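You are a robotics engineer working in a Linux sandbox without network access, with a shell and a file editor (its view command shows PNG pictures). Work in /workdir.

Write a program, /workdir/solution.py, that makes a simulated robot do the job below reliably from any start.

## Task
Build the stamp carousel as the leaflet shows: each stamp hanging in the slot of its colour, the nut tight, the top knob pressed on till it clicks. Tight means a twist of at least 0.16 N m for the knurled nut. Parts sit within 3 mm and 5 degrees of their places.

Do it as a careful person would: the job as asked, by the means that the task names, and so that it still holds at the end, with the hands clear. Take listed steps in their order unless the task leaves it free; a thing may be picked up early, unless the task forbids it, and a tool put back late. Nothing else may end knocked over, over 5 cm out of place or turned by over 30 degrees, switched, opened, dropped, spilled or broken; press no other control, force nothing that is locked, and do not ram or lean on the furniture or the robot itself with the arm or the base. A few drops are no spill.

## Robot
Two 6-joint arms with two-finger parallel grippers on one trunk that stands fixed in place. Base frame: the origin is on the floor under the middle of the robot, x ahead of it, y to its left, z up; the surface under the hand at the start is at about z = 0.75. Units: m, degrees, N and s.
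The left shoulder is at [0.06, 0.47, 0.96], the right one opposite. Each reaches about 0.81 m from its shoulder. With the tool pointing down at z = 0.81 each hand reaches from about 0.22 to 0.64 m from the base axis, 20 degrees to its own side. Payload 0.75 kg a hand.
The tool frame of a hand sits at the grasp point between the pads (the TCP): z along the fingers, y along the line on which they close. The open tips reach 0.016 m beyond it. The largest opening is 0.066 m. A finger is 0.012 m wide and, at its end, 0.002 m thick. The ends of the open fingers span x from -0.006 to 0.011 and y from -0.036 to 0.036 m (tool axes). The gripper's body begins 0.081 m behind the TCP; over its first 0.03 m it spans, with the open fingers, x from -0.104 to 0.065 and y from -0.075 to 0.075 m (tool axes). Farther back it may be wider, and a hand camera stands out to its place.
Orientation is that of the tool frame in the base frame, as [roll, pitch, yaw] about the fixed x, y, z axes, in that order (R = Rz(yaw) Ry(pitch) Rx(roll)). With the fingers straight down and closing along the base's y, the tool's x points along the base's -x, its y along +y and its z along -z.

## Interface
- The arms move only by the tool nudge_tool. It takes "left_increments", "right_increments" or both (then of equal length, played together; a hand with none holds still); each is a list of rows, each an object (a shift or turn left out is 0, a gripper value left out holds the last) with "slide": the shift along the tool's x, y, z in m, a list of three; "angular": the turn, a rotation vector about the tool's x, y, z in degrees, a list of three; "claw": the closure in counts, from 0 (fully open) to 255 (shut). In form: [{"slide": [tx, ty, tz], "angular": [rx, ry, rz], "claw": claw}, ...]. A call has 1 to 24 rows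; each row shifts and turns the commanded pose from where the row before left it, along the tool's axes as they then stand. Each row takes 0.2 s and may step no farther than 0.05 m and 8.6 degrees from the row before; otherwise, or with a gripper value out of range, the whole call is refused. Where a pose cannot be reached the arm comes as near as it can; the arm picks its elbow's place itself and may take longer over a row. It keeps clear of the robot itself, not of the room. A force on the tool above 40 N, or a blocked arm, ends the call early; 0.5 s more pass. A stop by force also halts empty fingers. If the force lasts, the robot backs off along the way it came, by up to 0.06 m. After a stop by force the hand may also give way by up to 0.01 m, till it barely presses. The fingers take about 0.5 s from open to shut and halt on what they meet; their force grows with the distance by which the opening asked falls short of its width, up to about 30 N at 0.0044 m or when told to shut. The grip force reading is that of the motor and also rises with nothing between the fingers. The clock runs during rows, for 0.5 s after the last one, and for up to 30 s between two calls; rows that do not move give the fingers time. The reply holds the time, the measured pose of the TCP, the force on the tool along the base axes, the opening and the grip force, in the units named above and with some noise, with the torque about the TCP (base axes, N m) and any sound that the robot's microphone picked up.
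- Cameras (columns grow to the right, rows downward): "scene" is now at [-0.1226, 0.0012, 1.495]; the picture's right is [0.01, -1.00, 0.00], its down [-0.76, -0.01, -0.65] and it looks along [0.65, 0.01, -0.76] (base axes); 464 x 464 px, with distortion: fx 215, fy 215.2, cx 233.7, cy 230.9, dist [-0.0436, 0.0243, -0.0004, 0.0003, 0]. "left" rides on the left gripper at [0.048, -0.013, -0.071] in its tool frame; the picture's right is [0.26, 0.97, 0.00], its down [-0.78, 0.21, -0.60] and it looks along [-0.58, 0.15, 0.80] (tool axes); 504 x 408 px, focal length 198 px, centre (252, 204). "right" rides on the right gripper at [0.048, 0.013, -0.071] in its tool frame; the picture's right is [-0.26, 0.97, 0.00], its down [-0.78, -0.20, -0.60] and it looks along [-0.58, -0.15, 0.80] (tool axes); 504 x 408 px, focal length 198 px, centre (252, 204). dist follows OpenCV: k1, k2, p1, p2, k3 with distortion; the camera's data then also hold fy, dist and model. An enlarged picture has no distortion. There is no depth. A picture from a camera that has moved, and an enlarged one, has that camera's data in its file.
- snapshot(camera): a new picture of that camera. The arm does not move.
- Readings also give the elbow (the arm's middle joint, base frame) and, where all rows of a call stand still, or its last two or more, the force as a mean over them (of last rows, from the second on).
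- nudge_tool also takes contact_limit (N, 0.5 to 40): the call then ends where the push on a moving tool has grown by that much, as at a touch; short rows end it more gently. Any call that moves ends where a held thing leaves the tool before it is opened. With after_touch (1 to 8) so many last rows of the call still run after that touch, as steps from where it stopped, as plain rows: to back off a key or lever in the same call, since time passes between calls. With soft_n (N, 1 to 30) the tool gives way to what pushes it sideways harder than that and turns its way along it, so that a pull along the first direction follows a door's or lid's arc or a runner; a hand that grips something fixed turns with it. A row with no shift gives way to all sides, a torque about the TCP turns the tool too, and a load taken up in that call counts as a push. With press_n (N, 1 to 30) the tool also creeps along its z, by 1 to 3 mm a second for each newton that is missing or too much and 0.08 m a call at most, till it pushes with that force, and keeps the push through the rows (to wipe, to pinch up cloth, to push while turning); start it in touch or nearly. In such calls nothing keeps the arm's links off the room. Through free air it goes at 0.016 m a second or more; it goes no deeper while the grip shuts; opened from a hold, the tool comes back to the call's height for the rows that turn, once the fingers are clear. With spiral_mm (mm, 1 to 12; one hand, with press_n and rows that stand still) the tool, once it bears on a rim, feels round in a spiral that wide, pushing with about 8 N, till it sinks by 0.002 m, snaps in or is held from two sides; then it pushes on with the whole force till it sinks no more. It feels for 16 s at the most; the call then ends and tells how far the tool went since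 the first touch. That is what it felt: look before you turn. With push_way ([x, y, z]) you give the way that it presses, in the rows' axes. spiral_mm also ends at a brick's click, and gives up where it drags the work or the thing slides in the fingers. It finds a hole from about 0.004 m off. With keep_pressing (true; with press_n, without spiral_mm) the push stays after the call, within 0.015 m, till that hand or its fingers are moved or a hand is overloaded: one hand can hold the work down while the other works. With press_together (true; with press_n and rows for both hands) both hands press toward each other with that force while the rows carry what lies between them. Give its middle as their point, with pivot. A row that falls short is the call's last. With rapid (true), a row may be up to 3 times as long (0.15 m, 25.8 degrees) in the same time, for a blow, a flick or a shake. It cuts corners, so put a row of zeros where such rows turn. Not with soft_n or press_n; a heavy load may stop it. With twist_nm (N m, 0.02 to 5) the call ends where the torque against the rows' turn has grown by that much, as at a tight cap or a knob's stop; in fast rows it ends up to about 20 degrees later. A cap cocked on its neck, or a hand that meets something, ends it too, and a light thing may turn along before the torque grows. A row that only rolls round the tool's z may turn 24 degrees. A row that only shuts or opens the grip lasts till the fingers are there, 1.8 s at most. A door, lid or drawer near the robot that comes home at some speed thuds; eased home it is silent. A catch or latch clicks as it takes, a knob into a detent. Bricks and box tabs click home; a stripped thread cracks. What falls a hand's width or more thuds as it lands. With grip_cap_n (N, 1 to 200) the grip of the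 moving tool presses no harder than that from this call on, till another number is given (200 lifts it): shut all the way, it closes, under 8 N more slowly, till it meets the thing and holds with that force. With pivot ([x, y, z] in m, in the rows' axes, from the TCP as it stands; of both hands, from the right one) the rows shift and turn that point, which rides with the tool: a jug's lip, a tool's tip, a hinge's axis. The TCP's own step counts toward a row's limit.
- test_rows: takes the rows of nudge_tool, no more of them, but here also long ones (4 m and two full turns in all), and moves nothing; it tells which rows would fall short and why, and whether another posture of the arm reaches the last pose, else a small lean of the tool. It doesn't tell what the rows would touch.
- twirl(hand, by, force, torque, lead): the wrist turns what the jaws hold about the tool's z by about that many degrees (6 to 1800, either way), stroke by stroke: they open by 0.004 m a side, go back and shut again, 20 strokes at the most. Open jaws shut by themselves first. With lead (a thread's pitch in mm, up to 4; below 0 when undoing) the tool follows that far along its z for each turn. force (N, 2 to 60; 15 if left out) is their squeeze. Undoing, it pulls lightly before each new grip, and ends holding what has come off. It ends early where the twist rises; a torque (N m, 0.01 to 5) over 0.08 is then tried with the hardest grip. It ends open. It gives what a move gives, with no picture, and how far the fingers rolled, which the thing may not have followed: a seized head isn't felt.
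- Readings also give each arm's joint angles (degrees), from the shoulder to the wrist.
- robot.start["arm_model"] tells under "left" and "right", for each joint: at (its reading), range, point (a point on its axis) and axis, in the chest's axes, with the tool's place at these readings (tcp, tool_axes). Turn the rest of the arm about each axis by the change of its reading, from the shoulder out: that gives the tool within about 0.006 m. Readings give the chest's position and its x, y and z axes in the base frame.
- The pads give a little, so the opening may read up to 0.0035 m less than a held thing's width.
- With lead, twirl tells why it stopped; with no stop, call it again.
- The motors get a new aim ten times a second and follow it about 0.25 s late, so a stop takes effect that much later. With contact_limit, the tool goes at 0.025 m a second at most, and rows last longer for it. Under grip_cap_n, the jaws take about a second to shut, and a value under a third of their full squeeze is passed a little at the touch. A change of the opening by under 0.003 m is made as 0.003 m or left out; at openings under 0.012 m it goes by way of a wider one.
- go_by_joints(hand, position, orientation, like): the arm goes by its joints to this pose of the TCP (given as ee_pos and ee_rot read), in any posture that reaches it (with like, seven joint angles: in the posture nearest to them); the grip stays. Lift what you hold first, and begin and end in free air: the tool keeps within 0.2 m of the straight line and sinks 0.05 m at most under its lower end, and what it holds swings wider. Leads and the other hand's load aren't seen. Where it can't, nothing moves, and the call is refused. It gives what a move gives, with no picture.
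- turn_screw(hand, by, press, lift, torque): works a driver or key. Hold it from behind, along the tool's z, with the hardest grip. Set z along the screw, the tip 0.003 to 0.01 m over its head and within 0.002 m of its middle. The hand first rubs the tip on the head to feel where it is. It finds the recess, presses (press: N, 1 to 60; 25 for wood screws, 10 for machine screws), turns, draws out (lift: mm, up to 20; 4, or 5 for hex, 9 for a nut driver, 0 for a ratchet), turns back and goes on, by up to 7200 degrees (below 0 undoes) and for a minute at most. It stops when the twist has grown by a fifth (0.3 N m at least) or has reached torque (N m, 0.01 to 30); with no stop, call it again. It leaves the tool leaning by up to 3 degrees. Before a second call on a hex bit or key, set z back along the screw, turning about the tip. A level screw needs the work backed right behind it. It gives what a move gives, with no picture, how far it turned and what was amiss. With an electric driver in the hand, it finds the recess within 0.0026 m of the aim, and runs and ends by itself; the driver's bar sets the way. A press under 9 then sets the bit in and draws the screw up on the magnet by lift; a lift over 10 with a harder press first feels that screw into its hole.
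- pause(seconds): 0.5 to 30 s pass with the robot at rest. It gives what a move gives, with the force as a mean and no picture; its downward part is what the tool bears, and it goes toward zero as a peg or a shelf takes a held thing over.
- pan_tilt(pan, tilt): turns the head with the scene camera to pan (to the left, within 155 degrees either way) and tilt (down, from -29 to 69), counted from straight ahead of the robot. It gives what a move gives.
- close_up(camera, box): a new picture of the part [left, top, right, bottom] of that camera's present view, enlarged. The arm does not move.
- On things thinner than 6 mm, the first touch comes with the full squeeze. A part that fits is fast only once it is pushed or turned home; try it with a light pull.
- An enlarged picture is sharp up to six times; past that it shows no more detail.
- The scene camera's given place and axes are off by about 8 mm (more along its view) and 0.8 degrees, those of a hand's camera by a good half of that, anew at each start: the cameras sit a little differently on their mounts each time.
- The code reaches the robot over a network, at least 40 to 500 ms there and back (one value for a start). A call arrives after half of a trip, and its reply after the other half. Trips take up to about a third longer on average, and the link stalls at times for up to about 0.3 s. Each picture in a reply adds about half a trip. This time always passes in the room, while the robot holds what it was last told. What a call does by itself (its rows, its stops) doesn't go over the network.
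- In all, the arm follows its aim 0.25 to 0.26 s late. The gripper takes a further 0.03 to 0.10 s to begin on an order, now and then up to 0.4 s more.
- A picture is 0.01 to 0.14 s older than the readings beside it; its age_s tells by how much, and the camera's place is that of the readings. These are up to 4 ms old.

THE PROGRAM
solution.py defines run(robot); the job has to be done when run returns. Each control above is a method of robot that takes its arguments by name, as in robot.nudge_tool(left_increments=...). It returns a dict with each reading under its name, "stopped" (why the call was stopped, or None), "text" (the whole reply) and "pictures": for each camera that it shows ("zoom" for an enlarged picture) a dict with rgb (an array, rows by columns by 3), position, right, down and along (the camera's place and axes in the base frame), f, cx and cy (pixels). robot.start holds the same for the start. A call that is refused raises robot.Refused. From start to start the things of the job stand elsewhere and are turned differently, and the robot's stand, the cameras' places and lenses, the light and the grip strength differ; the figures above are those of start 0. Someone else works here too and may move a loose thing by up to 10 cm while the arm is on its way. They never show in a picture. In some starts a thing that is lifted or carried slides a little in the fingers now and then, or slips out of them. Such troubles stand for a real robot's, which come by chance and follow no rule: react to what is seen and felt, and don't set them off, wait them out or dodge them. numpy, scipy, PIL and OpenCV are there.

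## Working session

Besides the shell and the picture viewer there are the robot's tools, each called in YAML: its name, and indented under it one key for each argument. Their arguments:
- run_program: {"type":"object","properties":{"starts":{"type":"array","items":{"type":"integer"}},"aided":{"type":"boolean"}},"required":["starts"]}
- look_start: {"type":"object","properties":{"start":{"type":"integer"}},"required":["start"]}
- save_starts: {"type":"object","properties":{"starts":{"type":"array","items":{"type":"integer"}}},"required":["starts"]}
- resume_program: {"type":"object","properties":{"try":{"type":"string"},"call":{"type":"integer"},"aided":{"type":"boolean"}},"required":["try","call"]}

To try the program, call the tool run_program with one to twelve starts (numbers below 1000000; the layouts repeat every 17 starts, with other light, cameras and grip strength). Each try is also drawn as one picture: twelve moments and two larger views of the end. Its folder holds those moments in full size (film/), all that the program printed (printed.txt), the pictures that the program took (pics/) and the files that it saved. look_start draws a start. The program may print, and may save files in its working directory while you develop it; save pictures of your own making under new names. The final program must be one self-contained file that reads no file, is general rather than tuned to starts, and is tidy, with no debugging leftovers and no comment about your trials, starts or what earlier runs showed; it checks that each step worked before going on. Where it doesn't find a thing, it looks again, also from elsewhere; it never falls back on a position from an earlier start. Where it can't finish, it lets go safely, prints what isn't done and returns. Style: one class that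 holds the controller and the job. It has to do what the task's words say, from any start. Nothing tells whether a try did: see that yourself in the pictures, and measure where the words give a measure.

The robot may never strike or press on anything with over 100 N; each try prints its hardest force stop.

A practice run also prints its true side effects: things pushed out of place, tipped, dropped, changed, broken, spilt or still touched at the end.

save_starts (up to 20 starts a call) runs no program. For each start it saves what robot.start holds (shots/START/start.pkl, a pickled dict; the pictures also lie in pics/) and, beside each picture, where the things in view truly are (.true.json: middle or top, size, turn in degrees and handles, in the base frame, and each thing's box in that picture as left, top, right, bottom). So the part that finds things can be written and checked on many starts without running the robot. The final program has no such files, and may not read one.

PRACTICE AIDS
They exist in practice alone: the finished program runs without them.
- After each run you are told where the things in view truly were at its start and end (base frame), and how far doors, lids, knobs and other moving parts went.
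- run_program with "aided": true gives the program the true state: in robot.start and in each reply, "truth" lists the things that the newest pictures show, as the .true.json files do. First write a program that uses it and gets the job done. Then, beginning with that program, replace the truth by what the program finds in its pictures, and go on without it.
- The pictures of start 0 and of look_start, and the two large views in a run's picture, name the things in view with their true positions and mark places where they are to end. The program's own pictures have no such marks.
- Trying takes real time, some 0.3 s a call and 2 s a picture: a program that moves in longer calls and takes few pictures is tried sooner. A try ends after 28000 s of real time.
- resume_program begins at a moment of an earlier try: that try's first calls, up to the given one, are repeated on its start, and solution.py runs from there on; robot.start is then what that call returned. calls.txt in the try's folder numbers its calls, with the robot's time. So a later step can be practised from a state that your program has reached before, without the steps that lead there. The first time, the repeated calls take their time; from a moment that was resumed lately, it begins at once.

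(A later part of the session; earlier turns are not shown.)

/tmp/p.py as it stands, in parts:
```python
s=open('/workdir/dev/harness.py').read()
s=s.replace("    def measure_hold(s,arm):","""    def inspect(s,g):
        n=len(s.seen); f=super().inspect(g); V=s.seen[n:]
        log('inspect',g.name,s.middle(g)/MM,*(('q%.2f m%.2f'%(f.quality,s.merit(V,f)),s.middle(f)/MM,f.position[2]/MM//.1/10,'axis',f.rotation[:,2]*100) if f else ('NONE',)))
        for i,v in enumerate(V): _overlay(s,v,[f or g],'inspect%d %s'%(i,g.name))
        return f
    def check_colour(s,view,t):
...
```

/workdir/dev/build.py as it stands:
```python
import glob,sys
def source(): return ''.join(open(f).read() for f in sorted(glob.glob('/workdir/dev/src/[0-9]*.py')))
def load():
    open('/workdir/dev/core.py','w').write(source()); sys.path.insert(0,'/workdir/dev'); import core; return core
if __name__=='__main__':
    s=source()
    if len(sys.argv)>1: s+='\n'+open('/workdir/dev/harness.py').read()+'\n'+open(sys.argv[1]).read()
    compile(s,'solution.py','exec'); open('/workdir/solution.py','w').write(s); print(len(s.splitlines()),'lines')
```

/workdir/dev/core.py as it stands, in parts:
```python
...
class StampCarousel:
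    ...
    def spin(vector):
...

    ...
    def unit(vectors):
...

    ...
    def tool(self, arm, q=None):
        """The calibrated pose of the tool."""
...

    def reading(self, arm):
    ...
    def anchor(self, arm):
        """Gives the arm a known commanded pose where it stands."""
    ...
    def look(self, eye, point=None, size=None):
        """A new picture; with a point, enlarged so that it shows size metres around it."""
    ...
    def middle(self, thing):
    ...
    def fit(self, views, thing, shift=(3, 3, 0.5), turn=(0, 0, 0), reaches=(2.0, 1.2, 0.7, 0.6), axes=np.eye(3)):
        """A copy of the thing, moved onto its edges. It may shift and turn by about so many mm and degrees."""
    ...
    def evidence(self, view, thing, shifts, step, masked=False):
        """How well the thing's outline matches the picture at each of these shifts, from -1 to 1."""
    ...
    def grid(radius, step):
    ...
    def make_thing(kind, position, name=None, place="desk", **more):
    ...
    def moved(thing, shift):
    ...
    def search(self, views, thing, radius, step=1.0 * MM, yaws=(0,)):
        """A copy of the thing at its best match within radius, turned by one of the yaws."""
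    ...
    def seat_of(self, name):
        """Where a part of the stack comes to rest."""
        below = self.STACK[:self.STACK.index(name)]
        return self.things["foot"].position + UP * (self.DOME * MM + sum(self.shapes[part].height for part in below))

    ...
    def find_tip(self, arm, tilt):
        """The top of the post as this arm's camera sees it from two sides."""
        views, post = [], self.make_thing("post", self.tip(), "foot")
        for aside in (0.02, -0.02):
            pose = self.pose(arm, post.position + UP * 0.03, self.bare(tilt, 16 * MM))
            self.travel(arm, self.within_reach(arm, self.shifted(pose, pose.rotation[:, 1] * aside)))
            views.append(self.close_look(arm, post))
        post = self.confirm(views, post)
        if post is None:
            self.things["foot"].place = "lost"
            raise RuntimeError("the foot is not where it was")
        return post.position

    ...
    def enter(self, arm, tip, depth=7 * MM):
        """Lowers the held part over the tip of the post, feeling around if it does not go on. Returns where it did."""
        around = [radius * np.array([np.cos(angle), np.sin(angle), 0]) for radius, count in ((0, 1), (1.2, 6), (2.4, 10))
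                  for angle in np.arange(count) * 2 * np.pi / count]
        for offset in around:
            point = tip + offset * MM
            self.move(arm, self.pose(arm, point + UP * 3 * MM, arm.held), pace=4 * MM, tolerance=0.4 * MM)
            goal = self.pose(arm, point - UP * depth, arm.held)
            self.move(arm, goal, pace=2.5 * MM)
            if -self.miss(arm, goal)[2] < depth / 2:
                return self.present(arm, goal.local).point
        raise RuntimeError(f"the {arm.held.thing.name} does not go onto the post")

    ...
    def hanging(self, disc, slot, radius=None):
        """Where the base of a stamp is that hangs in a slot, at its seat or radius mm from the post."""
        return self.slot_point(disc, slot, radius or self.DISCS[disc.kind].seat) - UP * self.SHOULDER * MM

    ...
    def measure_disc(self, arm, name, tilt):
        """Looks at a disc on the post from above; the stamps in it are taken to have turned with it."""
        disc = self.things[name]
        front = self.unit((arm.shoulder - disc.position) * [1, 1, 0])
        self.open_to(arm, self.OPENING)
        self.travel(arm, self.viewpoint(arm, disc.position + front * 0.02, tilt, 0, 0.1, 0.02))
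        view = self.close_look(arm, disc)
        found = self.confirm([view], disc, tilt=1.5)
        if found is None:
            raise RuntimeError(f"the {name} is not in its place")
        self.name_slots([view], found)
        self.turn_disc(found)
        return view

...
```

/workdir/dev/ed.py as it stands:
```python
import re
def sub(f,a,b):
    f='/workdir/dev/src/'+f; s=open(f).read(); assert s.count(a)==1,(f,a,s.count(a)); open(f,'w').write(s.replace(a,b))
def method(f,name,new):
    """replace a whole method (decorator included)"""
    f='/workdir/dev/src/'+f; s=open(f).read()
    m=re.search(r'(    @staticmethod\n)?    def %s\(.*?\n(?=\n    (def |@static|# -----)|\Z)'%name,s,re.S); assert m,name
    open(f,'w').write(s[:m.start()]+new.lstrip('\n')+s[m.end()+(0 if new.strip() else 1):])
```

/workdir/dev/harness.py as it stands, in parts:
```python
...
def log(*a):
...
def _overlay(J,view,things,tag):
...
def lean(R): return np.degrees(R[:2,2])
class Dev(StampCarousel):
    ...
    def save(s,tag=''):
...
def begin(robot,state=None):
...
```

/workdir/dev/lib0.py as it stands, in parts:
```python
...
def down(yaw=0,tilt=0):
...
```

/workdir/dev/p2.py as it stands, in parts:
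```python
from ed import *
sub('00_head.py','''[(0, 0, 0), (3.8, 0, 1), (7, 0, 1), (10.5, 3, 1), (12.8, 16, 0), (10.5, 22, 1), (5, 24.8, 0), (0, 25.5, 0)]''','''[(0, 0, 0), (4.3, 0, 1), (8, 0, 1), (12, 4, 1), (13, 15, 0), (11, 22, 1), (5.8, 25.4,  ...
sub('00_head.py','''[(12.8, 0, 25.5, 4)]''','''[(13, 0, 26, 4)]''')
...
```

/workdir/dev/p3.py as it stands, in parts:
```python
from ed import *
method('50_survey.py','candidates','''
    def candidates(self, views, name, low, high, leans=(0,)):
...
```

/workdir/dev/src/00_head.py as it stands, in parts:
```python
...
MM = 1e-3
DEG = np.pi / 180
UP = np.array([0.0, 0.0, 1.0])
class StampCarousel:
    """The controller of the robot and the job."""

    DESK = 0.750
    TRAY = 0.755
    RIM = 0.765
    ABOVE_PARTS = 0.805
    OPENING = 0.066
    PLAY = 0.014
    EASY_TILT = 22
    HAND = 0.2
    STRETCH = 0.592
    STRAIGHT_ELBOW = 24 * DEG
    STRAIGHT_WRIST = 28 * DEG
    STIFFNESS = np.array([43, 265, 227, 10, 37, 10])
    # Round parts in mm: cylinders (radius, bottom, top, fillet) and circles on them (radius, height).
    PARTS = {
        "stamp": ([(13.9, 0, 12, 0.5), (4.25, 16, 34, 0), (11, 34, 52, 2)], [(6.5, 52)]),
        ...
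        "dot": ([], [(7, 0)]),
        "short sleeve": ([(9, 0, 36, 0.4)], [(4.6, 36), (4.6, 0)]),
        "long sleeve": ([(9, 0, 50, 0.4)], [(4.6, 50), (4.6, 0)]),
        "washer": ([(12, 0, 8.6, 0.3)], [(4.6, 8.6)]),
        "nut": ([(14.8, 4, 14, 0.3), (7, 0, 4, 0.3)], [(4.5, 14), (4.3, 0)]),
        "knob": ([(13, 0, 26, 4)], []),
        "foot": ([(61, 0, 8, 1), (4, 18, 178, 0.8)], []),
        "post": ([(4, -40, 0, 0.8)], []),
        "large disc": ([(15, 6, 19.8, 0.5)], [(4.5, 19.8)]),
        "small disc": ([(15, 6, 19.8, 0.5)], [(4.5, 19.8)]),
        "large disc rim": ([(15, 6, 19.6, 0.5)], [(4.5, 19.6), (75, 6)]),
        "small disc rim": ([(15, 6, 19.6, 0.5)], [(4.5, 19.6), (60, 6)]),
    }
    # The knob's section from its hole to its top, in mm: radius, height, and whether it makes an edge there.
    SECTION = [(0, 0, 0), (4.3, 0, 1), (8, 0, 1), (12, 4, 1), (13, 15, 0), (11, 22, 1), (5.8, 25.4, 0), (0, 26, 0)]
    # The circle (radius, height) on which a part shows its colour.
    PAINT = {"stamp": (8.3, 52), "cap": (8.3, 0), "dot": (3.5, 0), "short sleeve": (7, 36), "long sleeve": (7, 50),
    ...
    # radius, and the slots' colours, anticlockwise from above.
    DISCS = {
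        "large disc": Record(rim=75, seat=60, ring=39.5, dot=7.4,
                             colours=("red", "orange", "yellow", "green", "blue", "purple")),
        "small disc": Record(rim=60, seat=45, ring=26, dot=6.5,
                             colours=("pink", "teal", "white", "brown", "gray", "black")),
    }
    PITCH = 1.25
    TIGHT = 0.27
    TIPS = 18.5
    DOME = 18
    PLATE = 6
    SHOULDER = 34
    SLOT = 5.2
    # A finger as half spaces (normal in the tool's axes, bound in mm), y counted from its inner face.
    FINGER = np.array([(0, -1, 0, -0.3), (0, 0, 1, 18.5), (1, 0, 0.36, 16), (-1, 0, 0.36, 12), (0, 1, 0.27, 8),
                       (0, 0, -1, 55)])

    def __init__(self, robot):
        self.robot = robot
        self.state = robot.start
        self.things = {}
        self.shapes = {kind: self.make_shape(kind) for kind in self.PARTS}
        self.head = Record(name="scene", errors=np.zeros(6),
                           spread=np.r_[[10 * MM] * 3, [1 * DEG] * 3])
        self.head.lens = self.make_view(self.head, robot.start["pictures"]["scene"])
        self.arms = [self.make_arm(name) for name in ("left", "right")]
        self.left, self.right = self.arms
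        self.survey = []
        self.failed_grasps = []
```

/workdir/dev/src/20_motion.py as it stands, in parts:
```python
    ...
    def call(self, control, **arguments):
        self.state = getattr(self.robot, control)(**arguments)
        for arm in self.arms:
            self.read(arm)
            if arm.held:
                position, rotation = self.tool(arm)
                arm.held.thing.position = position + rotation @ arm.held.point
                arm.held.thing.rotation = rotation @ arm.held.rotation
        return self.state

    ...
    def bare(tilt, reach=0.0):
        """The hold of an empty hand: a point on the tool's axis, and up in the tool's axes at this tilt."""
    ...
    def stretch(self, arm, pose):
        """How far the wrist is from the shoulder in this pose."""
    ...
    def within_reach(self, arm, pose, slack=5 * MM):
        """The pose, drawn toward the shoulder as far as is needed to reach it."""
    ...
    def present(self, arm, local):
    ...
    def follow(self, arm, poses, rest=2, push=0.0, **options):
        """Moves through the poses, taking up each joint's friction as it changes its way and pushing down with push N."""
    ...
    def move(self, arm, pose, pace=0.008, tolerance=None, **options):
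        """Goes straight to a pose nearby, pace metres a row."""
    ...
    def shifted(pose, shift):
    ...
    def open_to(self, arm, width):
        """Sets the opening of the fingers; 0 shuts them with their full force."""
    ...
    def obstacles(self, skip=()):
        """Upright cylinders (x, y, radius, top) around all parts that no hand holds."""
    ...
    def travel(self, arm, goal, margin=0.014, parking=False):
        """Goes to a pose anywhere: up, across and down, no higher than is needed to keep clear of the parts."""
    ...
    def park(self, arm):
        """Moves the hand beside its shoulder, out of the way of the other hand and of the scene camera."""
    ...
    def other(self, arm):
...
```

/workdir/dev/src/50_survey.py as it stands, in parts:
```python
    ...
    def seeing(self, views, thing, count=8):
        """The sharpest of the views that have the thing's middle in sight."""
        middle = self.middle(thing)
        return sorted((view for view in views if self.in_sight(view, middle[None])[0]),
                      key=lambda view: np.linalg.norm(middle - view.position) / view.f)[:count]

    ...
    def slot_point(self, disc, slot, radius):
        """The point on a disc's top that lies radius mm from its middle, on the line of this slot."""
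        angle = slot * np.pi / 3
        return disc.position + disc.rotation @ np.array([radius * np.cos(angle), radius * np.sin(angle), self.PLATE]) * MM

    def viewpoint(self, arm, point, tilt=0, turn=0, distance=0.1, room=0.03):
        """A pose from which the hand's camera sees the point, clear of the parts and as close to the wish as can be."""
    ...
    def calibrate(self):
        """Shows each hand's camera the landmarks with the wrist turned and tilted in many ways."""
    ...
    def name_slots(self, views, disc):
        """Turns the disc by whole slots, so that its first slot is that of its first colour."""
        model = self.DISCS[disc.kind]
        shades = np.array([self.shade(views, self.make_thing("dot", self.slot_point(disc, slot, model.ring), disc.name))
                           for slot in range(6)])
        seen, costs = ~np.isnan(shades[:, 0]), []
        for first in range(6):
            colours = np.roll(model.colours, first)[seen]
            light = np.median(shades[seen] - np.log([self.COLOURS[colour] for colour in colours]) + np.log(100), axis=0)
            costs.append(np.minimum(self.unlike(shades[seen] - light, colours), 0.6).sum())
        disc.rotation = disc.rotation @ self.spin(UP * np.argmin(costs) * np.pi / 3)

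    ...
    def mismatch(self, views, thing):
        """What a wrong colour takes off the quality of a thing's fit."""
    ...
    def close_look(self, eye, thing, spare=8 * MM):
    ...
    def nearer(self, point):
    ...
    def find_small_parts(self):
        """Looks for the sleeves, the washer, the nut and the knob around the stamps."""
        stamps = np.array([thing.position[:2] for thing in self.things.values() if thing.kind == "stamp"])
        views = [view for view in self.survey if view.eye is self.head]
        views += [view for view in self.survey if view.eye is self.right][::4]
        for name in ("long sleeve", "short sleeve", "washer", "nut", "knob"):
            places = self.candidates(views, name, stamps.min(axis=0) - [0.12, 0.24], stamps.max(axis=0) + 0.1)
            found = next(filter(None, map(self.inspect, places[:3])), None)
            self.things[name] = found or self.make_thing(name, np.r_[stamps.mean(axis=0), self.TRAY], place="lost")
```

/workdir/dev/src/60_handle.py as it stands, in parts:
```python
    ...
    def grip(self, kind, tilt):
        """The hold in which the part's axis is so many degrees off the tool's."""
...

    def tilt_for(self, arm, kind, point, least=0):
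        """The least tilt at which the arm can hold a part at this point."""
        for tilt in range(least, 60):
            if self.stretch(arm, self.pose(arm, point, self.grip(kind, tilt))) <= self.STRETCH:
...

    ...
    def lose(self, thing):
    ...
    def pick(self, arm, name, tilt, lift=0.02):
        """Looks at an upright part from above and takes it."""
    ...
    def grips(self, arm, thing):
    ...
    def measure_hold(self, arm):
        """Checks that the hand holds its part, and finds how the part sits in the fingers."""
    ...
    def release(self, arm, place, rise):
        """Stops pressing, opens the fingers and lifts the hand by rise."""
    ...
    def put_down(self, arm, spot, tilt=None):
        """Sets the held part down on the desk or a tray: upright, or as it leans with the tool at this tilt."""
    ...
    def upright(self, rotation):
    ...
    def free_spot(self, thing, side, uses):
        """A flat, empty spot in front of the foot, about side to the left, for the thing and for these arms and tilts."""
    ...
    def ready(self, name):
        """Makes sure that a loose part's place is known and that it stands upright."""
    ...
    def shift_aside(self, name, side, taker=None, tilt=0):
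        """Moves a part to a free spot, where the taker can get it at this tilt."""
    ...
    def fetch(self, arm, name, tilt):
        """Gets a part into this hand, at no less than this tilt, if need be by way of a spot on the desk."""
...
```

```bash
cd /workdir; cat > dev/src/70_job.py <<'E'

    # ------------------------------------------------------------------ parts on the post

    def seat_of(self, name):
        """Where a part of the stack comes to rest."""
        below = self.STACK[:self.STACK.index(name)]
        return self.things["foot"].position + UP * (self.DOME * MM + sum(self.shapes[part].height for part in below))

    def tip(self):
        return self.things["foot"].position + UP * self.shapes["foot"].height

    def shift_foot(self, shift):
        for name, thing in self.things.items():
            if name == "foot" or thing.place in ("post", "slot"):
                self.things[name] = self.moved(thing, shift * [1, 1, 0])

    def foot_stays(self):
        """Whether the scene camera shows the foot where it is thought to be; if not, its new place is noted."""
        parts = [self.things["foot"]] + [self.make_thing(name + " rim", self.seat_of(name)) for name in self.DISCS
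                                         if self.things[name].place == "post"]
        view, step = self.look(self.head, self.middle(parts[0]), 0.19), 1.5 * MM
        shifts = self.grid(0.12, step).reshape(-1, 3)
        scores = np.mean([self.evidence(view, part, shifts, step) for part in parts], axis=0)
        if scores.max() < max(scores[np.linalg.norm(shifts, axis=1) < 5 * MM].max() + 0.06, 0.25):
            return True
        self.shift_foot(shifts[scores.argmax()])
        return False

    def worker(self, thing, point, least=0):
        """The arm for work at point(arm) and the tilt it needs: the thing's own arm, unless that has to tilt much."""
        tilts = {arm.name: self.tilt_for(arm, thing.kind, point(arm), least) for arm in self.arms}
        arm = self.nearer(thing.position)
        if tilts[arm.name] > max(self.EASY_TILT, min(tilts.values()) + 6):
            arm = self.other(arm)
        return arm, tilts[arm.name]

    def find_tip(self, arm, tilt):
        """The top of the post as this arm's camera sees it from two sides."""
        views, post = [], self.make_thing("post", self.tip(), "foot")
        self.open_to(arm, self.OPENING)
        for aside in (0.02, -0.02):
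            pose = self.pose(arm, post.position + UP * 0.03, self.bare(tilt, 16 * MM))
            self.travel(arm, self.within_reach(arm, self.shifted(pose, pose.rotation[:, 1] * aside)))
            views.append(self.close_look(arm, post))
        post = self.confirm(views, post)
        if post is None:
            raise RuntimeError("the post is not where it was")
        self.shift_foot(post.position - self.tip())
        return post.position

    def enter(self, arm, tip, depth):
        """Turns the held part down over the tip of the post, feeling around if it does not go on."""
        self.travel(arm, self.pose(arm, tip + UP * 8 * MM, arm.held, 15), margin=0.012)
        if not self.foot_stays():
            raise RuntimeError("the foot has moved")
        around = [radius * np.array([np.cos(angle), np.sin(angle), 0]) for radius, count in ((0, 2), (1.2, 6), (2.4, 9))
                  for angle in np.arange(count) * 2 * np.pi / count]
        for offset in around:
            point = tip + offset * MM
            self.measure_hold(arm)
            self.move(arm, self.pose(arm, point + UP * 3 * MM, arm.held, 15), pace=4 * MM, tolerance=(0.5, 1.5))
            poses = [self.pose(arm, point + UP * height, arm.held, turn)
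                     for height, turn in zip(np.linspace(2 * MM, -depth, 8), np.linspace(12, -15, 8))]
            self.follow(arm, poses)
            if self.measure_hold(arm).position[2] < tip[2] - depth / 2:
                return point
            self.move(arm, self.pose(arm, point + UP * 5 * MM, arm.held), pace=4 * MM)
        raise RuntimeError(f"the {arm.held.thing.name} does not go onto the post")

    def find_on_post(self, arm, name, tilt):
        """Looks for a part on the post, at its seat and above. Returns how far above its seat it is, or None."""
        thing, seat = self.things[name], self.seat_of(name)
        guess = Record(**{**vars(thing), "position": seat, "rotation": self.upright(thing.rotation)})
        self.open_to(arm, self.OPENING)
        self.travel(arm, self.viewpoint(arm, self.middle(guess), max(tilt, 20), 0, 0.08, 0.018))
        view = self.close_look(arm, guess, 0.02)
        guesses = [self.search([view], self.moved(guess, UP * height), 2 * MM, yaws=self.yaws(guess))
                   for height in np.arange(0, min(self.tip()[2] - seat[2], 0.06) + 4 * MM, 2 * MM)]
        found = self.fit([view], max(guesses, key=lambda trial: trial.score), (0.5, 0.5, 3), (2, 2, 3 * (name in self.DISCS)))
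        if found.quality < 0.4:
            thing.place = "lost"
            return None
        found.place, self.things[name] = "post", found
        return found.position[2] - seat[2]

    def bring(self, name):
        """Fetches a part of the stack and starts it on the post. Returns the arm, its tilt and the post's tip."""
        self.ready(name)
        arm, tilt = self.worker(self.things[name], lambda arm: self.tip() + UP * 8 * MM)
        tip = self.find_tip(arm, tilt)
        self.fetch(arm, name, tilt)
        return arm, tilt, self.enter(arm, tip, 7 * MM)

    def height_on_post(self, name):
        """How far above its seat a part is that was last seen at the post, or None if it is not on it."""
        thing = self.things[name]
        if np.hypot(*(thing.position - self.tip())[:2]) > 0.02:
            return None
        arm = self.nearer(self.tip())
        return self.find_on_post(arm, name, self.tilt_for(arm, thing.kind, self.seat_of(name)))

    def thread(self, name, stop=0.0):
        """Puts a part over the post and lets it down to its seat, or to stop metres above."""
        if name == "large disc":
            self.make_room(self.things["foot"].position, self.DISCS[name].rim * MM, name)
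        height = self.height_on_post(name)
        if height is None or height > stop + 3 * MM:
            arm, tilt, tip = self.bring(name)
            palm = (arm.held.point[2] + 0.074) / -arm.held.up[2]
            bottom = max(self.seat_of(name)[2] + (stop - 3 * MM if stop else MM), tip[2] - palm)
            self.move(arm, self.pose(arm, np.r_[tip[:2], bottom], arm.held), pace=6 * MM)
            self.release(arm, "post", max(tip[2] + 0.03 - bottom - self.shapes[name].height, 0.03))
            self.things[name].position = self.seat_of(name)
            height = self.find_on_post(arm, name, tilt)
        if height is None or height > stop + 3 * MM:
            raise RuntimeError(f"the {name} is not down on the post")

    def twist(self, arm):
        """The torque with which the wrist turns the held part clockwise about the vertical."""
        axis = self.reading(arm)[1][:, 2]
        return np.dot(self.state[arm.name + "_torque"], axis) / axis[2]

    def stroke(self, arm, hold, point, first, last, push=0.0):
        turns = np.linspace(first, last, int(abs(last - first) / (4 if push else 8)) + 2)[1:]
        self.follow(arm, [self.pose(arm, point, hold, turn) for turn in turns], push=push)

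    def tighten(self, name):
        """Puts the nut on and screws it down, stroke by stroke, until the wrist feels it go tight."""
        self.thread(name, self.THREAD * MM)
        arm, nut = self.nearer(self.tip()), self.things[name]
        sweep = 75 if self.tilt_for(arm, name, nut.position) == 0 else 45
        hold = self.grip(name, self.tilt_for(arm, name, nut.position, turn=sweep))
        self.open_to(arm, self.GRIPS[name][0] * MM + self.PLAY)
        self.travel(arm, self.within_reach(arm, self.pose(arm, nut.position + UP * 0.025, hold, sweep)))
        free = []
        for _ in range(int(self.THREAD / self.PITCH * 360 / sweep)):
            nut = self.things[name] = self.confirm([self.close_look(arm, nut)], nut, 2 * MM) or self.lose(nut)
            self.move(arm, self.pose(arm, nut.position, hold, sweep), pace=5 * MM, tolerance=(0.8, 1.5))
            self.open_to(arm, 0)
            if not self.grips(arm, nut):
                raise RuntimeError("the fingers do not get hold of the nut")
            turn, rises = sweep, [0.0]
            while turn > -sweep and min(rises[-2:]) < self.TIGHT:
                step = min(7 if rises[-1] > self.TIGHT / 3 else 25, turn + sweep)
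                self.stroke(arm, hold, nut.position, turn, turn - step, push=4)
                turn -= step
                free += [self.twist(arm)] * (len(free) < 12)
                rises.append(self.twist(arm) - min(np.median(free), 0.1))
            self.follow(arm, [self.present(arm, hold.point)], rest=1)
            self.open_to(arm, self.GRIPS[name][0] * MM + self.PLAY)
            if min(rises[-2:]) >= self.TIGHT:
                self.move(arm, self.within_reach(arm, self.shifted(self.present(arm, hold.point), UP * 0.03)))
                if nut.position[2] > self.seat_of(name)[2] + 4 * MM:
                    raise RuntimeError("the nut jams above its seat")
                return
            nut = self.moved(nut, -UP * self.PITCH * MM * sweep / 180)
            self.stroke(arm, hold, nut.position, turn, sweep)
        raise RuntimeError("the nut does not go tight")

    def press_on(self, name):
        """Puts the knob on the post and presses harder and harder until it clicks."""
        self.ready(name)
        arm, tilt = self.worker(self.things[name], lambda arm: self.tip() + UP * 8 * MM)
        tip = self.find_tip(arm, tilt)
        self.fetch(arm, name, tilt)
        point = self.enter(arm, tip, 4 * MM)
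        for push in (5, 10, 15, 20, 25, 30):
            self.follow(arm, [self.pose(arm, np.r_[point[:2], arm.held.thing.position[2]], arm.held)], rest=3, push=push)
            self.measure_hold(arm)
            if "click" in self.heard:
                break
        self.release(arm, "post", 0.04)
        self.find_on_post(arm, name, tilt)

    # ------------------------------------------------------------------ stamps

    def hanging(self, disc, slot, radius=None):
        """Where the base of a stamp is that hangs in a slot, at its seat or radius mm from the post."""
        return self.slot_point(disc, slot, radius or self.DISCS[disc.kind].seat) - UP * self.SHOULDER * MM

    def bearing_of(self, arm, disc, slot):
        """The angle in degrees from the side of the disc that faces the arm to a slot, anticlockwise."""
        way, front = self.hanging(disc, slot) - disc.position, arm.shoulder - disc.position
        return np.angle(complex(*way[:2]) / complex(*front[:2]), deg=True)

    def turn_disc(self, disc):
        """Notes a new pose of a disc, and of the stamps that hang in it."""
        before, self.things[disc.name] = self.things[disc.name], disc
        turn = disc.rotation @ before.rotation.T
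        for colour in self.DISCS[disc.name].colours:
            stamp = self.things[colour]
            if stamp.place == "slot":
                stamp.position, stamp.rotation = disc.position + turn @ (stamp.position - before.position), disc.rotation

    def measure_disc(self, view, name):
        disc = self.confirm([view], self.things[name], tilt=2)
        if disc is None:
            raise RuntimeError(f"the {name} is not in its place")
        self.name_slots([view], disc)
        self.turn_disc(disc)
        return disc

    def check_slots(self, arm, name, tilt):
        """Looks at a disc from above. Returns the slots whose stamps are missing or off their seats."""
        centre, colours = self.things[name].position, self.DISCS[name].colours
        front = self.unit((arm.shoulder - centre) * [1, 1, 0])
        self.open_to(arm, self.OPENING)
        for turn in (0, 35):
            self.travel(arm, self.viewpoint(arm, centre + front * 0.025, tilt, turn, 0.1, 0.02))
            view = self.close_look(arm, self.things[name], 0.012)
            disc, missed = self.measure_disc(view, name), []
            for slot, colour in enumerate(colours):
                if self.things[colour].place in ("slot", "lost") and abs(self.bearing_of(arm, disc, slot)) < 100:
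                    stamp = self.make_thing("stamp", self.hanging(disc, slot), colour, "slot")
                    stamp.rotation = disc.rotation
                    outward = self.unit(self.hanging(disc, slot, 100) - stamp.position)
                    guesses = [self.search([view], self.moved(stamp, outward * out * MM), 2 * MM) for out in range(0, 16, 3)]
                    stamp = self.fit([view], max(guesses, key=lambda guess: guess.score), (2, 2, 0.5))
                    if stamp.quality - self.mismatch([view], stamp) > 0.35:
                        self.things[colour] = stamp
                    elif self.things[colour].place == "slot":
                        missed.append(self.things[colour])
            if not missed:
                break
        for stamp in missed:
            stamp.place = "lost"
        return [slot for slot, colour in enumerate(colours) if self.things[colour].place != "slot"
                or np.hypot(*(self.things[colour].position - self.hanging(disc, slot))[:2]) > 2 * MM]

    def swing(self, arm, disc, slot, angle):
        """Takes the held stamp to the end of its slot, turns the disc with it by angle degrees and sets it down."""
        seat, poses, turned = self.DISCS[disc.name].seat, [], Record(**vars(disc))
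        self.move(arm, self.pose(arm, self.hanging(disc, slot, seat - 1) + UP * self.LIFT, arm.held), pace=3 * MM)
        for share in np.linspace(0, 1, int(abs(angle) / 6) + 2):
            turned.rotation = disc.rotation @ self.spin(UP * angle * DEG * share)
            poses.append(self.pose(arm, self.hanging(turned, slot, seat - 0.7) + UP * self.LIFT, arm.held))
        self.follow(arm, poses, rest=1)
        self.turn_disc(turned)
        self.move(arm, self.shifted(poses[-1], -UP * (self.LIFT + MM)), pace=2 * MM)
        self.release(arm, "slot", 0.03)
        self.things[self.DISCS[disc.name].colours[slot]].position = self.hanging(turned, slot)

    def slide_in(self, arm, name, slot, tilt):
        """Fetches a slot's stamp and brings its neck into the mouth of the slot."""
        model = self.DISCS[name]
        colour = model.colours[slot]
        self.make_room(self.hanging(self.things[name], slot, model.rim + 20), self.shapes["stamp"].radius + 4 * MM, colour)
        self.fetch(arm, colour, tilt)

        def at(radius):
            return self.pose(arm, self.hanging(self.things[name], slot, radius) + UP * self.LIFT, arm.held)

        self.travel(arm, self.shifted(at(model.rim + 20), UP * 0.045), margin=0.01)
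        self.measure_disc(self.close_look(arm, self.things[name]), name)
        if abs(self.bearing_of(arm, self.things[name], slot)) > 60:
            raise RuntimeError(f"the {name} has turned")
        self.measure_hold(arm)
        self.move(arm, at(model.rim + 20))
        for _ in range(3):
            self.measure_disc(self.close_look(arm, self.things[name]), name)
            self.measure_hold(arm)
            self.move(arm, at(model.rim + 8), pace=5 * MM, tolerance=(0.8, 2))
            self.move(arm, at(model.rim - 6), pace=3 * MM)
            if np.hypot(*(self.measure_hold(arm).position - self.things[name].position)[:2]) < (model.rim - 2) * MM:
                return
            self.move(arm, at(model.rim + 20), pace=5 * MM)
        raise RuntimeError(f"the {colour} stamp does not go into its slot")

    def hang(self, name):
        """Sees to the open slot that is nearest to the arm. Returns whether all six stamps are on their seats."""
        model, centre = self.DISCS[name], self.seat_of(name) + UP * (self.PLATE - self.SHOULDER) * MM + UP * self.LIFT
        stamps = [self.things[colour] for colour in model.colours]
        sample = min(stamps, key=lambda stamp: stamp.position[1])
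        arm, tilt = self.worker(sample, lambda arm: centre + self.unit((arm.shoulder - centre) * [1, 1, 0]) * 0.75 * model.seat * MM, 8)
        open_slots = self.check_slots(arm, name, tilt)
        if not open_slots:
            return True
        bearings = [self.bearing_of(arm, self.things[name], slot) for slot in range(6)]
        slot = min(open_slots, key=lambda slot: abs(bearings[slot]))
        rest = [other for other in open_slots if other != slot]
        if abs(bearings[slot]) > 42:
            rest, way = [slot], np.sign(bearings[slot])
            slot = max((other for other in range(6) if abs(bearings[other]) <= 42), key=lambda other: way * bearings[other])
        if self.things[model.colours[slot]].place == "slot":
            self.pick(arm, model.colours[slot], tilt, 3 * MM)
        else:
            self.slide_in(arm, name, slot, tilt)
        disc, angle = self.things[name], 0
        if rest:
            ahead = min((((other - slot + 2.5) % 6 - 2.5) for other in rest), key=abs)
            angle = -np.sign(ahead) * 30 - self.bearing_of(arm, disc, slot)
        self.swing(arm, disc, slot, angle)
        return False

    def make_room(self, centre, radius, spared):
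        """Moves aside the loose parts that reach into a circle at the height of the hanging stamps."""
        for name in list(self.things):
            if self.things[name].place == "desk" and name not in ("foot", spared):
                x, y, reach, top = self.obstacles(set(self.things) - {name})[1:].T
                if np.any((np.hypot(x - centre[0], y - centre[1]) < reach + radius + 4 * MM) & (top > max(centre[2], 0.776) - 4 * MM)):
                    self.shift_aside(name, 0.8 * self.nearer(self.things[name].position).shoulder[1])

    # ------------------------------------------------------------------ the job

    def recover(self):
        """Empties the hands safely after a step has gone wrong."""
        for arm in self.arms:
            if arm.held:
                self.empty(arm)
            elif self.tool(arm)[0][2] < self.tip()[2] + 0.03:
                self.open_to(arm, min(arm.width + self.PLAY, self.OPENING) if arm.width > 0.01 else 0.03)
                self.move(arm, self.within_reach(arm, self.shifted(self.present(arm, np.zeros(3)), UP * 0.04)))
        for arm in self.arms:
            self.park(arm)
        self.foot_stays()

    def empty(self, arm):
        """Leaves the held part on the post or in a slot if it is there, and else on a free spot of the desk."""
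        thing = arm.held.thing
        aside = np.hypot(*(thing.position - self.tip())[:2])
        discs = [self.things[name] for name, model in self.DISCS.items() if thing.name in model.colours]
        if not self.grips(arm, thing):
            self.release(arm, "lost", 0.04)
        elif aside < 5 * MM and thing.position[2] < self.tip()[2] - 3 * MM:
            self.release(arm, "lost", self.tip()[2] + 0.03 - thing.position[2])
        elif discs and aside < (self.DISCS[discs[0].name].rim - 3) * MM and thing.position[2] < discs[0].position[2]:
            self.release(arm, "slot", 0.03)
        else:
            if discs and thing.position[2] < discs[0].position[2] and aside < (self.DISCS[discs[0].name].rim + 19) * MM:
                outward = self.unit((thing.position - self.tip()) * [1, 1, 0])
                self.move(arm, self.shifted(self.present(arm, arm.held.point), outward * 0.022))
            tilt = int(np.degrees(np.arctan2(-arm.held.up[0], -arm.held.up[2])))
            spot = self.free_spot(thing, 0.7 * arm.shoulder[1], [(arm, np.clip(tilt, 0, 30))])
            self.put_down(arm, spot[:2], None if -10 < tilt < 45 else 0)

    def attempt(self, step, name, tries=7):
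        """Runs a step, and again after putting things right whenever it goes wrong."""
        for left in range(tries, 0, -1):
            try:
                if left < tries:
                    self.recover()
                return step(name)
            except (RuntimeError, self.robot.Refused) as trouble:
                self.note(trouble)
                if left == 1:
                    raise

    @staticmethod
    def note(trouble):
        print(f"Trouble: {trouble}.")

    def fill(self, name):
        if not any(self.attempt(self.hang, name) for _ in range(20)):
            raise RuntimeError(f"the stamps do not stay in the {name}")
E
cat > dev/p4.py <<'E'
from ed import *
sub('00_head.py','''    TIGHT = 0.27
''','''    THREAD = 10
    TIGHT = 0.19
    LIFT = 5.5 * MM
''')
sub('00_head.py','EASY_TILT = 22','EASY_TILT = 28')
sub('00_head.py','''        self.failed_grasps = []
''','''        self.failed_grasps = []
        self.heard = ""
''')
sub('20_motion.py','''        self.state = getattr(self.robot, control)(**arguments)
''','''        self.state = getattr(self.robot, control)(**arguments)
        self.heard = self.state["text"]
''')
method('60_handle.py','tilt_for','''
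    def tilt_for(self, arm, kind, point, least=0, turn=0):
        """The least tilt at which the arm can hold a part at this point."""
        for tilt in range(least, 60):
            if self.stretch(arm, self.pose(arm, point, self.grip(kind, tilt), turn)) <= self.STRETCH:
                break
        return tilt
''')
method('50_survey.py','confirm','''
    def yaws(self, thing):
        return np.arange(-30, 30, 2) * DEG if thing.kind in self.DISCS else (0,)

    def confirm(self, views, thing, radius=7 * MM, tilt=0.0):
        """The thing as the views show it close to where it is expected, or None."""
        guess = self.search(views, thing, radius, yaws=self.yaws(thing))
        found = self.fit(views, guess, (3, 3, 1), (tilt, tilt, 3 if thing.kind in self.DISCS else tilt))
        return found if found.quality > 0.45 else None
''')
E
cd dev && python3 p4.py; cd ..; grep -a "confirm.*disc" runs/017_start34/log.txt runs/016*/log.txt runs/018*/log.txt | cut -c1-150; grep -a -h TEXT runs/02*/log.txt runs/01[6-9]*/log.txt | cut -d' ' -f3- | sort | uniq -c | sort -rn | head -8 | cut -c1-250
```

```text
runs/017_start34/log.txt:144 confirm large disc q0.84 [-1.5 -0.1  1.2] [-0.4 -0.1] yaw 0.2
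runs/017_start34/log.txt:165 confirm large disc q0.83 [0.5 0.6 0.7] [-1.3 -2.6] yaw 0.7
runs/017_start34/log.txt:194 confirm large disc q0.85 [-0.6  0.   0.3] [ 0.6 -3.5] yaw 1.4
runs/016_start33/log.txt:134 confirm large disc q0.89 [ 0.8 -0.5 -0.5] [-0.  0.] yaw -0.0
runs/016_start33/log.txt:157 confirm large disc NONE
runs/016_start34/log.txt:115 confirm large disc q0.86 [-0.8  0.  -0.1] [-0. -0.] yaw -0.1
runs/016_start34/log.txt:144 confirm large disc NONE
runs/018_start33/log.txt:207 confirm small disc q0.87 [ 0.6 -0.1 -0. ] [-0. -0.] yaw 0.0
      2 twirl ['fingers rolled: 3.0', 'strokes: 3', 'stopped: the arm has no room for the strokes']
      1 twirl ['stopped: the force on the tool changed by as much as was asked; the commanded pose is now the measured one', 'fingers rolled: 73.0', 'strokes: 3']
      1 twirl ['fingers rolled: 212.0', 'strokes: 5']
      1 twirl ['fingers rolled: 153.0', 'strokes: 5', 'stopped: the arm has no room for the strokes']
```

```bash
cd /workdir; cat > dev/p5.py <<'E'
from ed import *
method('70_job.py','worker','''
    def worker(self, kind, source, point, least=0):
        """The arm for work at point(arm) and the tilt it needs: the one nearer the source, unless that has to tilt much."""
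        tilts = {arm.name: self.tilt_for(arm, kind, point(arm), least) for arm in self.arms}
        arm = self.nearer(source)
        if tilts[arm.name] > max(self.EASY_TILT, min(tilts.values()) + 6):
            arm = self.other(arm)
        return arm, tilts[arm.name]
''')
method('70_job.py','bring','''
    def bring(self, name, depth):
        """Fetches a part of the stack and starts it on the post. Returns the arm, its tilt and the post's tip."""
        self.ready(name)
        arm, tilt = self.worker(name, self.things[name].position, lambda arm: self.tip() + UP * 8 * MM)
        tip = self.find_tip(arm, tilt)
        self.fetch(arm, name, tilt)
        return arm, tilt, self.enter(arm, tip, depth)
''')
sub('70_job.py','self.bring(name)\n','self.bring(name, 7 * MM)\n')
sub('70_job.py','''        self.ready(name)
        arm, tilt = self.worker(self.things[name], lambda arm: self.tip() + UP * 8 * MM)
        tip = self.find_tip(arm, tilt)
        self.fetch(arm, name, tilt)
        point = self.enter(arm, tip, 4 * MM)
''','''        arm, tilt, point = self.bring(name, 4 * MM)
''')
sub('70_job.py','''        stamps = [self.things[colour] for colour in model.colours]
        sample = min(stamps, key=lambda stamp: stamp.position[1])
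        arm, tilt = self.worker(sample, lambda arm: centre + self.unit((arm.shoulder - centre) * [1, 1, 0]) * 0.75 * model.seat * MM, 8)
''','''        arm, tilt = self.worker("stamp", self.stock, lambda arm: centre + self.unit(
            (arm.shoulder - centre) * [1, 1, 0]) * 0.75 * model.seat * MM, least=8)
''')
sub('50_survey.py','''        views = [view for view in self.survey if view.eye is self.head]
        views +=''','''        self.stock = np.r_[stamps.mean(axis=0), self.TRAY]
        views = [view for view in self.survey if view.eye is self.head]
        views +=''')
sub('50_survey.py','''self.make_thing(name, np.r_[stamps.mean(axis=0), self.TRAY], place="lost")''','''self.make_thing(name, self.stock, place="lost")''')
sub('50_survey.py','''0.6).sum())''','''0.6).sum() + 0.2 * (first > 0))''')
sub('00_head.py','''        self.heard = ""
''','''        self.heard = ""
        self.stock = None
        self.done = 0
''')
open('/workdir/dev/src/70_job.py','a').write('''
    def prepare(self, _):
        for arm in self.arms:
            self.anchor(arm)
        self.calibrate()
        self.find_small_parts()

    def work(self):
        """Goes through the leaflet's steps, and says which of them are left if one cannot be done."""
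        steps = [("find", self.prepare, "parts"), ("thread", self.thread, "short sleeve"), ("thread", self.thread, "large disc"),
                 ("fill", self.fill, "large disc"), ("thread", self.thread, "long sleeve"), ("thread", self.thread, "small disc"),
                 ("fill", self.fill, "small disc"), ("thread", self.thread, "washer"), ("tighten", self.tighten, "nut"),
                 ("press on", self.press_on, "knob")]
        try:
            for verb, step, name in steps[self.done:]:
                self.attempt(step, name, 1 if verb in ("fill", "find") else 7)
                self.done += 1
        except (RuntimeError, self.robot.Refused):
            print("Not done:", "; ".join(f"{verb} the {name}" for verb, _, name in steps[self.done:]))
        for arm in self.arms:
            self.park(arm)
''')
E
cd dev && python3 p5.py; cd ..; cat >> dev/harness.py <<'E'
def _wrap(name,fmt=lambda r:''):
    def f(s,*a,**k):
        log('>'+name,*[(x.name if hasattr(x,'name') else (x/MM if isinstance(x,np.ndarray) else x)) for x in a if not isinstance(x,(list,)) and not callable(x) and (hasattr(x,'name') or not isinstance(x,Record))])
        r=getattr(StampCarousel,name)(s,*a,**k); t=fmt(r)
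        if t!='': log('<'+name,t)
        return r
    setattr(Dev,name,f)
for _n in('find','stand_up','shift_aside','put_down','slide_in','swing','recover','empty','enter','scan'): _wrap(_n)
_wrap('find_on_post',lambda r:'none' if r is None else '%.1f'%(r/MM)); _wrap('foot_stays',str); _wrap('check_slots',str); _wrap('find_tip',lambda r:str(r/MM)); _wrap('free_spot',lambda r:str(r/MM))
def _attempt(s,step,name,*a):
    if s.things: s.save('before %s %s'%(step.__name__,name))
    return StampCarousel.attempt(s,step,name,*a)
Dev.attempt=_attempt
def _note(s,t): log('TROUBLE',t,'|',' '.join('%s:%d'%(f.name,f.lineno) for f in _tb.extract_tb(t.__traceback__)[1:] if f.name!='f'))
Dev.note=_note
def _twist(s,arm): r=StampCarousel.twist(s,arm); log('   twist %.2f roll %.0f'%(r,np.degrees(arm.q[5]))); return r
Dev.twist=_twist
def _fop(s,arm,name,tilt):
    r=StampCarousel.find_on_post(s,arm,name,tilt); t=s.things[name]; log('on_post',name,'none' if r is None else '%.1f'%(r/MM),'q%.2f'%t.quality,lean(t.rotation)); _overlay(s,s.last,[t],'post '+name); return r
Dev.find_on_post=_fop
def _cs(s,arm,name,tilt):
    r=StampCarousel.check_slots(s,arm,name,tilt); d=s.things[name]; C=s.DISCS[name].colours; H=[(k,s.things[c]) for k,c in enumerate(C) if s.things[c].place=='slot']
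    log('slots',arm.name,tilt,r,[(t.name,int(s.bearing_of(arm,d,k)),round(float(t.quality),2),round(float(np.hypot(*(t.position-s.hanging(d,k))[:2])/MM),1)) for k,t in H]); _overlay(s,s.last,[d]+[t for k,t in H],'slots'); return r
Dev.check_slots=_cs
def main(robot,state=None):
    J=begin(robot,state)
    try: J.work()
    except Exception: log('CRASH',_tb.format_exc()); print('CRASH',_tb.format_exc()[-300:])
    J.save('end'); _overlay(J,J.look(J.head,J.tip()-UP*.08,.11),[],'end')
E
cat > dev/e9.py <<'E'
def run(robot): main(robot)
E
python3 dev/build.py dev/e9.py
```

```text
1923 lines
```

run_program:
  starts: [27,33]
  aided: true

```text
start 27: the program ran to its end; ended at 474 s after 269 calls; force stops 0; side effects: car orange is still touched; car orange does not stay where it was left; picture: runs/026_start27/film.png
truly, at the start (base frame, m): carousel foot middle [0.449, 0.148, 0.839], turned -63.0 degrees; short sleeve middle [0.54, -0.232, 0.773], turned -153.0 degrees; large slotted disc middle [0.43, 0.509, 0.764], turned -89.0 degrees; knob stamp middle [0.452, -0.154, 0.781], turned -90.0 degrees; knob stamp middle [0.368, 0.029, 0.781], turned -53.0 degrees; knob stamp middle [0.51, -0.099, 0.781], turned -16.0 degrees; knob stamp middle [0.438, -0.047, 0.781], turned -6.0 degrees; knob stamp middle [0.394, -0.154, 0.781], turned 58.0 degrees; knob stamp middle [0.511, 0.013, 0.781], turned 95.0 degrees; long sleeve middle [0.487, -0.24, 0.78], turned 128.0 degrees; small slotted disc middle [0.432, 0.342, 0.764], turned -89.0 degrees; knob stamp middle [0.367, -0.098, 0.781], turned 23.0 degrees; knob stamp middle [0.511, -0.043, 0.781], turned -53.0 degrees; knob stamp middle [0.433, 0.028, 0.781], turned -21.0 degrees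; knob stamp middle [0.51, -0.155, 0.781], turned 21.0 degrees; knob stamp middle [0.452, -0.098, 0.781], turned 58.0 degrees
truly, at the end (base frame, m): carousel foot middle [0.449, 0.148, 0.839], turned -63.0 degrees; large slotted disc middle [0.449, 0.148, 0.815], turned -150.0 degrees; knob stamp middle [0.397, 0.119, 0.799], turned -68.0 degrees; knob stamp middle [0.45, 0.053, 0.804], turned -58.0 degrees; knob stamp middle [0.51, -0.099, 0.781], turned -16.0 degrees; knob stamp middle [0.438, -0.047, 0.781], turned -6.0 degrees; knob stamp middle [0.394, -0.154, 0.781], turned 58.0 degrees; knob stamp middle [0.511, 0.013, 0.781], turned 95.0 degrees; long sleeve middle [0.487, -0.24, 0.78], turned 128.0 degrees; small slotted disc middle [0.432, 0.342, 0.764], turned -89.0 degrees; knob stamp middle [0.367, -0.098, 0.781], turned 23.0 degrees; knob stamp middle [0.511, -0.043, 0.781], turned -53.0 degrees; knob stamp middle [0.494, 0.501, 0.781], turned 33.0 degrees; knob stamp middle [0.51, -0.155, 0.781], turned 21.0 degrees; knob stamp middle [0.452, -0.098, 0.781], turned 58.0 degrees; knob stamp middle [0.395, -0.042, 0.781], turned 95.0 degrees
CRASH 1034, in name_slots
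    light = np.median(shades[seen] - np.log([self.COLOURS[colour] for colour in colours]) + np.log(100), axis=0)
                      ~~~~~~~~~~~~~^~~~~~~~~~~~~~~~~~~~~~~~~~~~~~~~~~~~~~~~~~~~~~~~~~~~~~
ValueError: operands could not be broadcast together with shapes (0,3) (0,)

start 33: the program ran to its end; ended at 402 s after 198 calls; force stops 0; side effects: car red is still touched; picture: runs/026_start33/film.png
truly, at the start (base frame, m): carousel foot middle [0.418, 0.103, 0.839], turned 128.0 degrees; short sleeve middle [0.47, -0.123, 0.768], turned 30.0 degrees; large slotted disc middle [0.386, 0.449, 0.764], turned -88.0 degrees; knob stamp middle [0.355, -0.213, 0.781], turned -90.0 degrees; knob stamp middle [0.297, -0.045, 0.781], turned -53.0 degrees; knob stamp middle [0.395, -0.149, 0.781], turned -91.0 degrees; knob stamp middle [0.237, -0.003, 0.776], turned -112.0 degrees; knob stamp middle [0.297, -0.213, 0.781], turned 58.0 degrees; knob stamp middle [0.413, -0.045, 0.781], turned 95.0 degrees; long sleeve middle [0.32, -0.263, 0.78], turned 146.0 degrees; small slotted disc middle [0.392, 0.282, 0.764], turned -88.0 degrees; knob stamp middle [0.297, -0.157, 0.781], turned -90.0 degrees; knob stamp middle [0.413, -0.101, 0.781], turned -53.0 degrees; knob stamp middle [0.355, -0.045, 0.781], turned -16.0 degrees; knob stamp middle [0.413, -0.213, 0.781], turned 21.0 degrees; knob stamp middle [0.357, -0.314, 0.781], turned -82.0 degrees
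truly, at the end (base frame, m): carousel foot middle [0.418, 0.103, 0.839], turned 128.0 degrees; short sleeve middle [0.417, 0.103, 0.786], turned 70.0 degrees; large slotted disc middle [0.417, 0.103, 0.814], turned -131.0 degrees; knob stamp middle [0.355, 0.03, 0.856], turned -72.0 degrees; knob stamp middle [0.297, -0.045, 0.781], turned -53.0 degrees; knob stamp middle [0.395, -0.149, 0.781], turned -91.0 degrees; knob stamp middle [0.237, -0.003, 0.776], turned -112.0 degrees; knob stamp middle [0.297, -0.213, 0.781], turned 58.0 degrees; knob stamp middle [0.413, -0.045, 0.781], turned 95.0 degrees; long sleeve middle [0.32, -0.263, 0.78], turned 146.0 degrees; small slotted disc middle [0.392, 0.282, 0.764], turned -88.0 degrees; knob stamp middle [0.297, -0.157, 0.781], turned -90.0 degrees; knob stamp middle [0.413, -0.101, 0.781], turned -53.0 degrees; knob stamp middle [0.355, -0.045, 0.781], turned -16.0 degrees; knob stamp middle [0.413, -0.213, 0.781], turned 21.0 degrees; knob stamp middle [0.357, -0.314, 0.781], turned -82.0 degrees
CRASH 1034, in name_slots
    light = np.median(shades[seen] - np.log([self.COLOURS[colour] for colour in colours]) + np.log(100), axis=0)
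                      ~~~~~~~~~~~~~^~~~~~~~~~~~~~~~~~~~~~~~~~~~~~~~~~~~~~~~~~~~~~~~~~~~~~
ValueError: operands could not be broadcast together with shapes (0,3) (0,)
```

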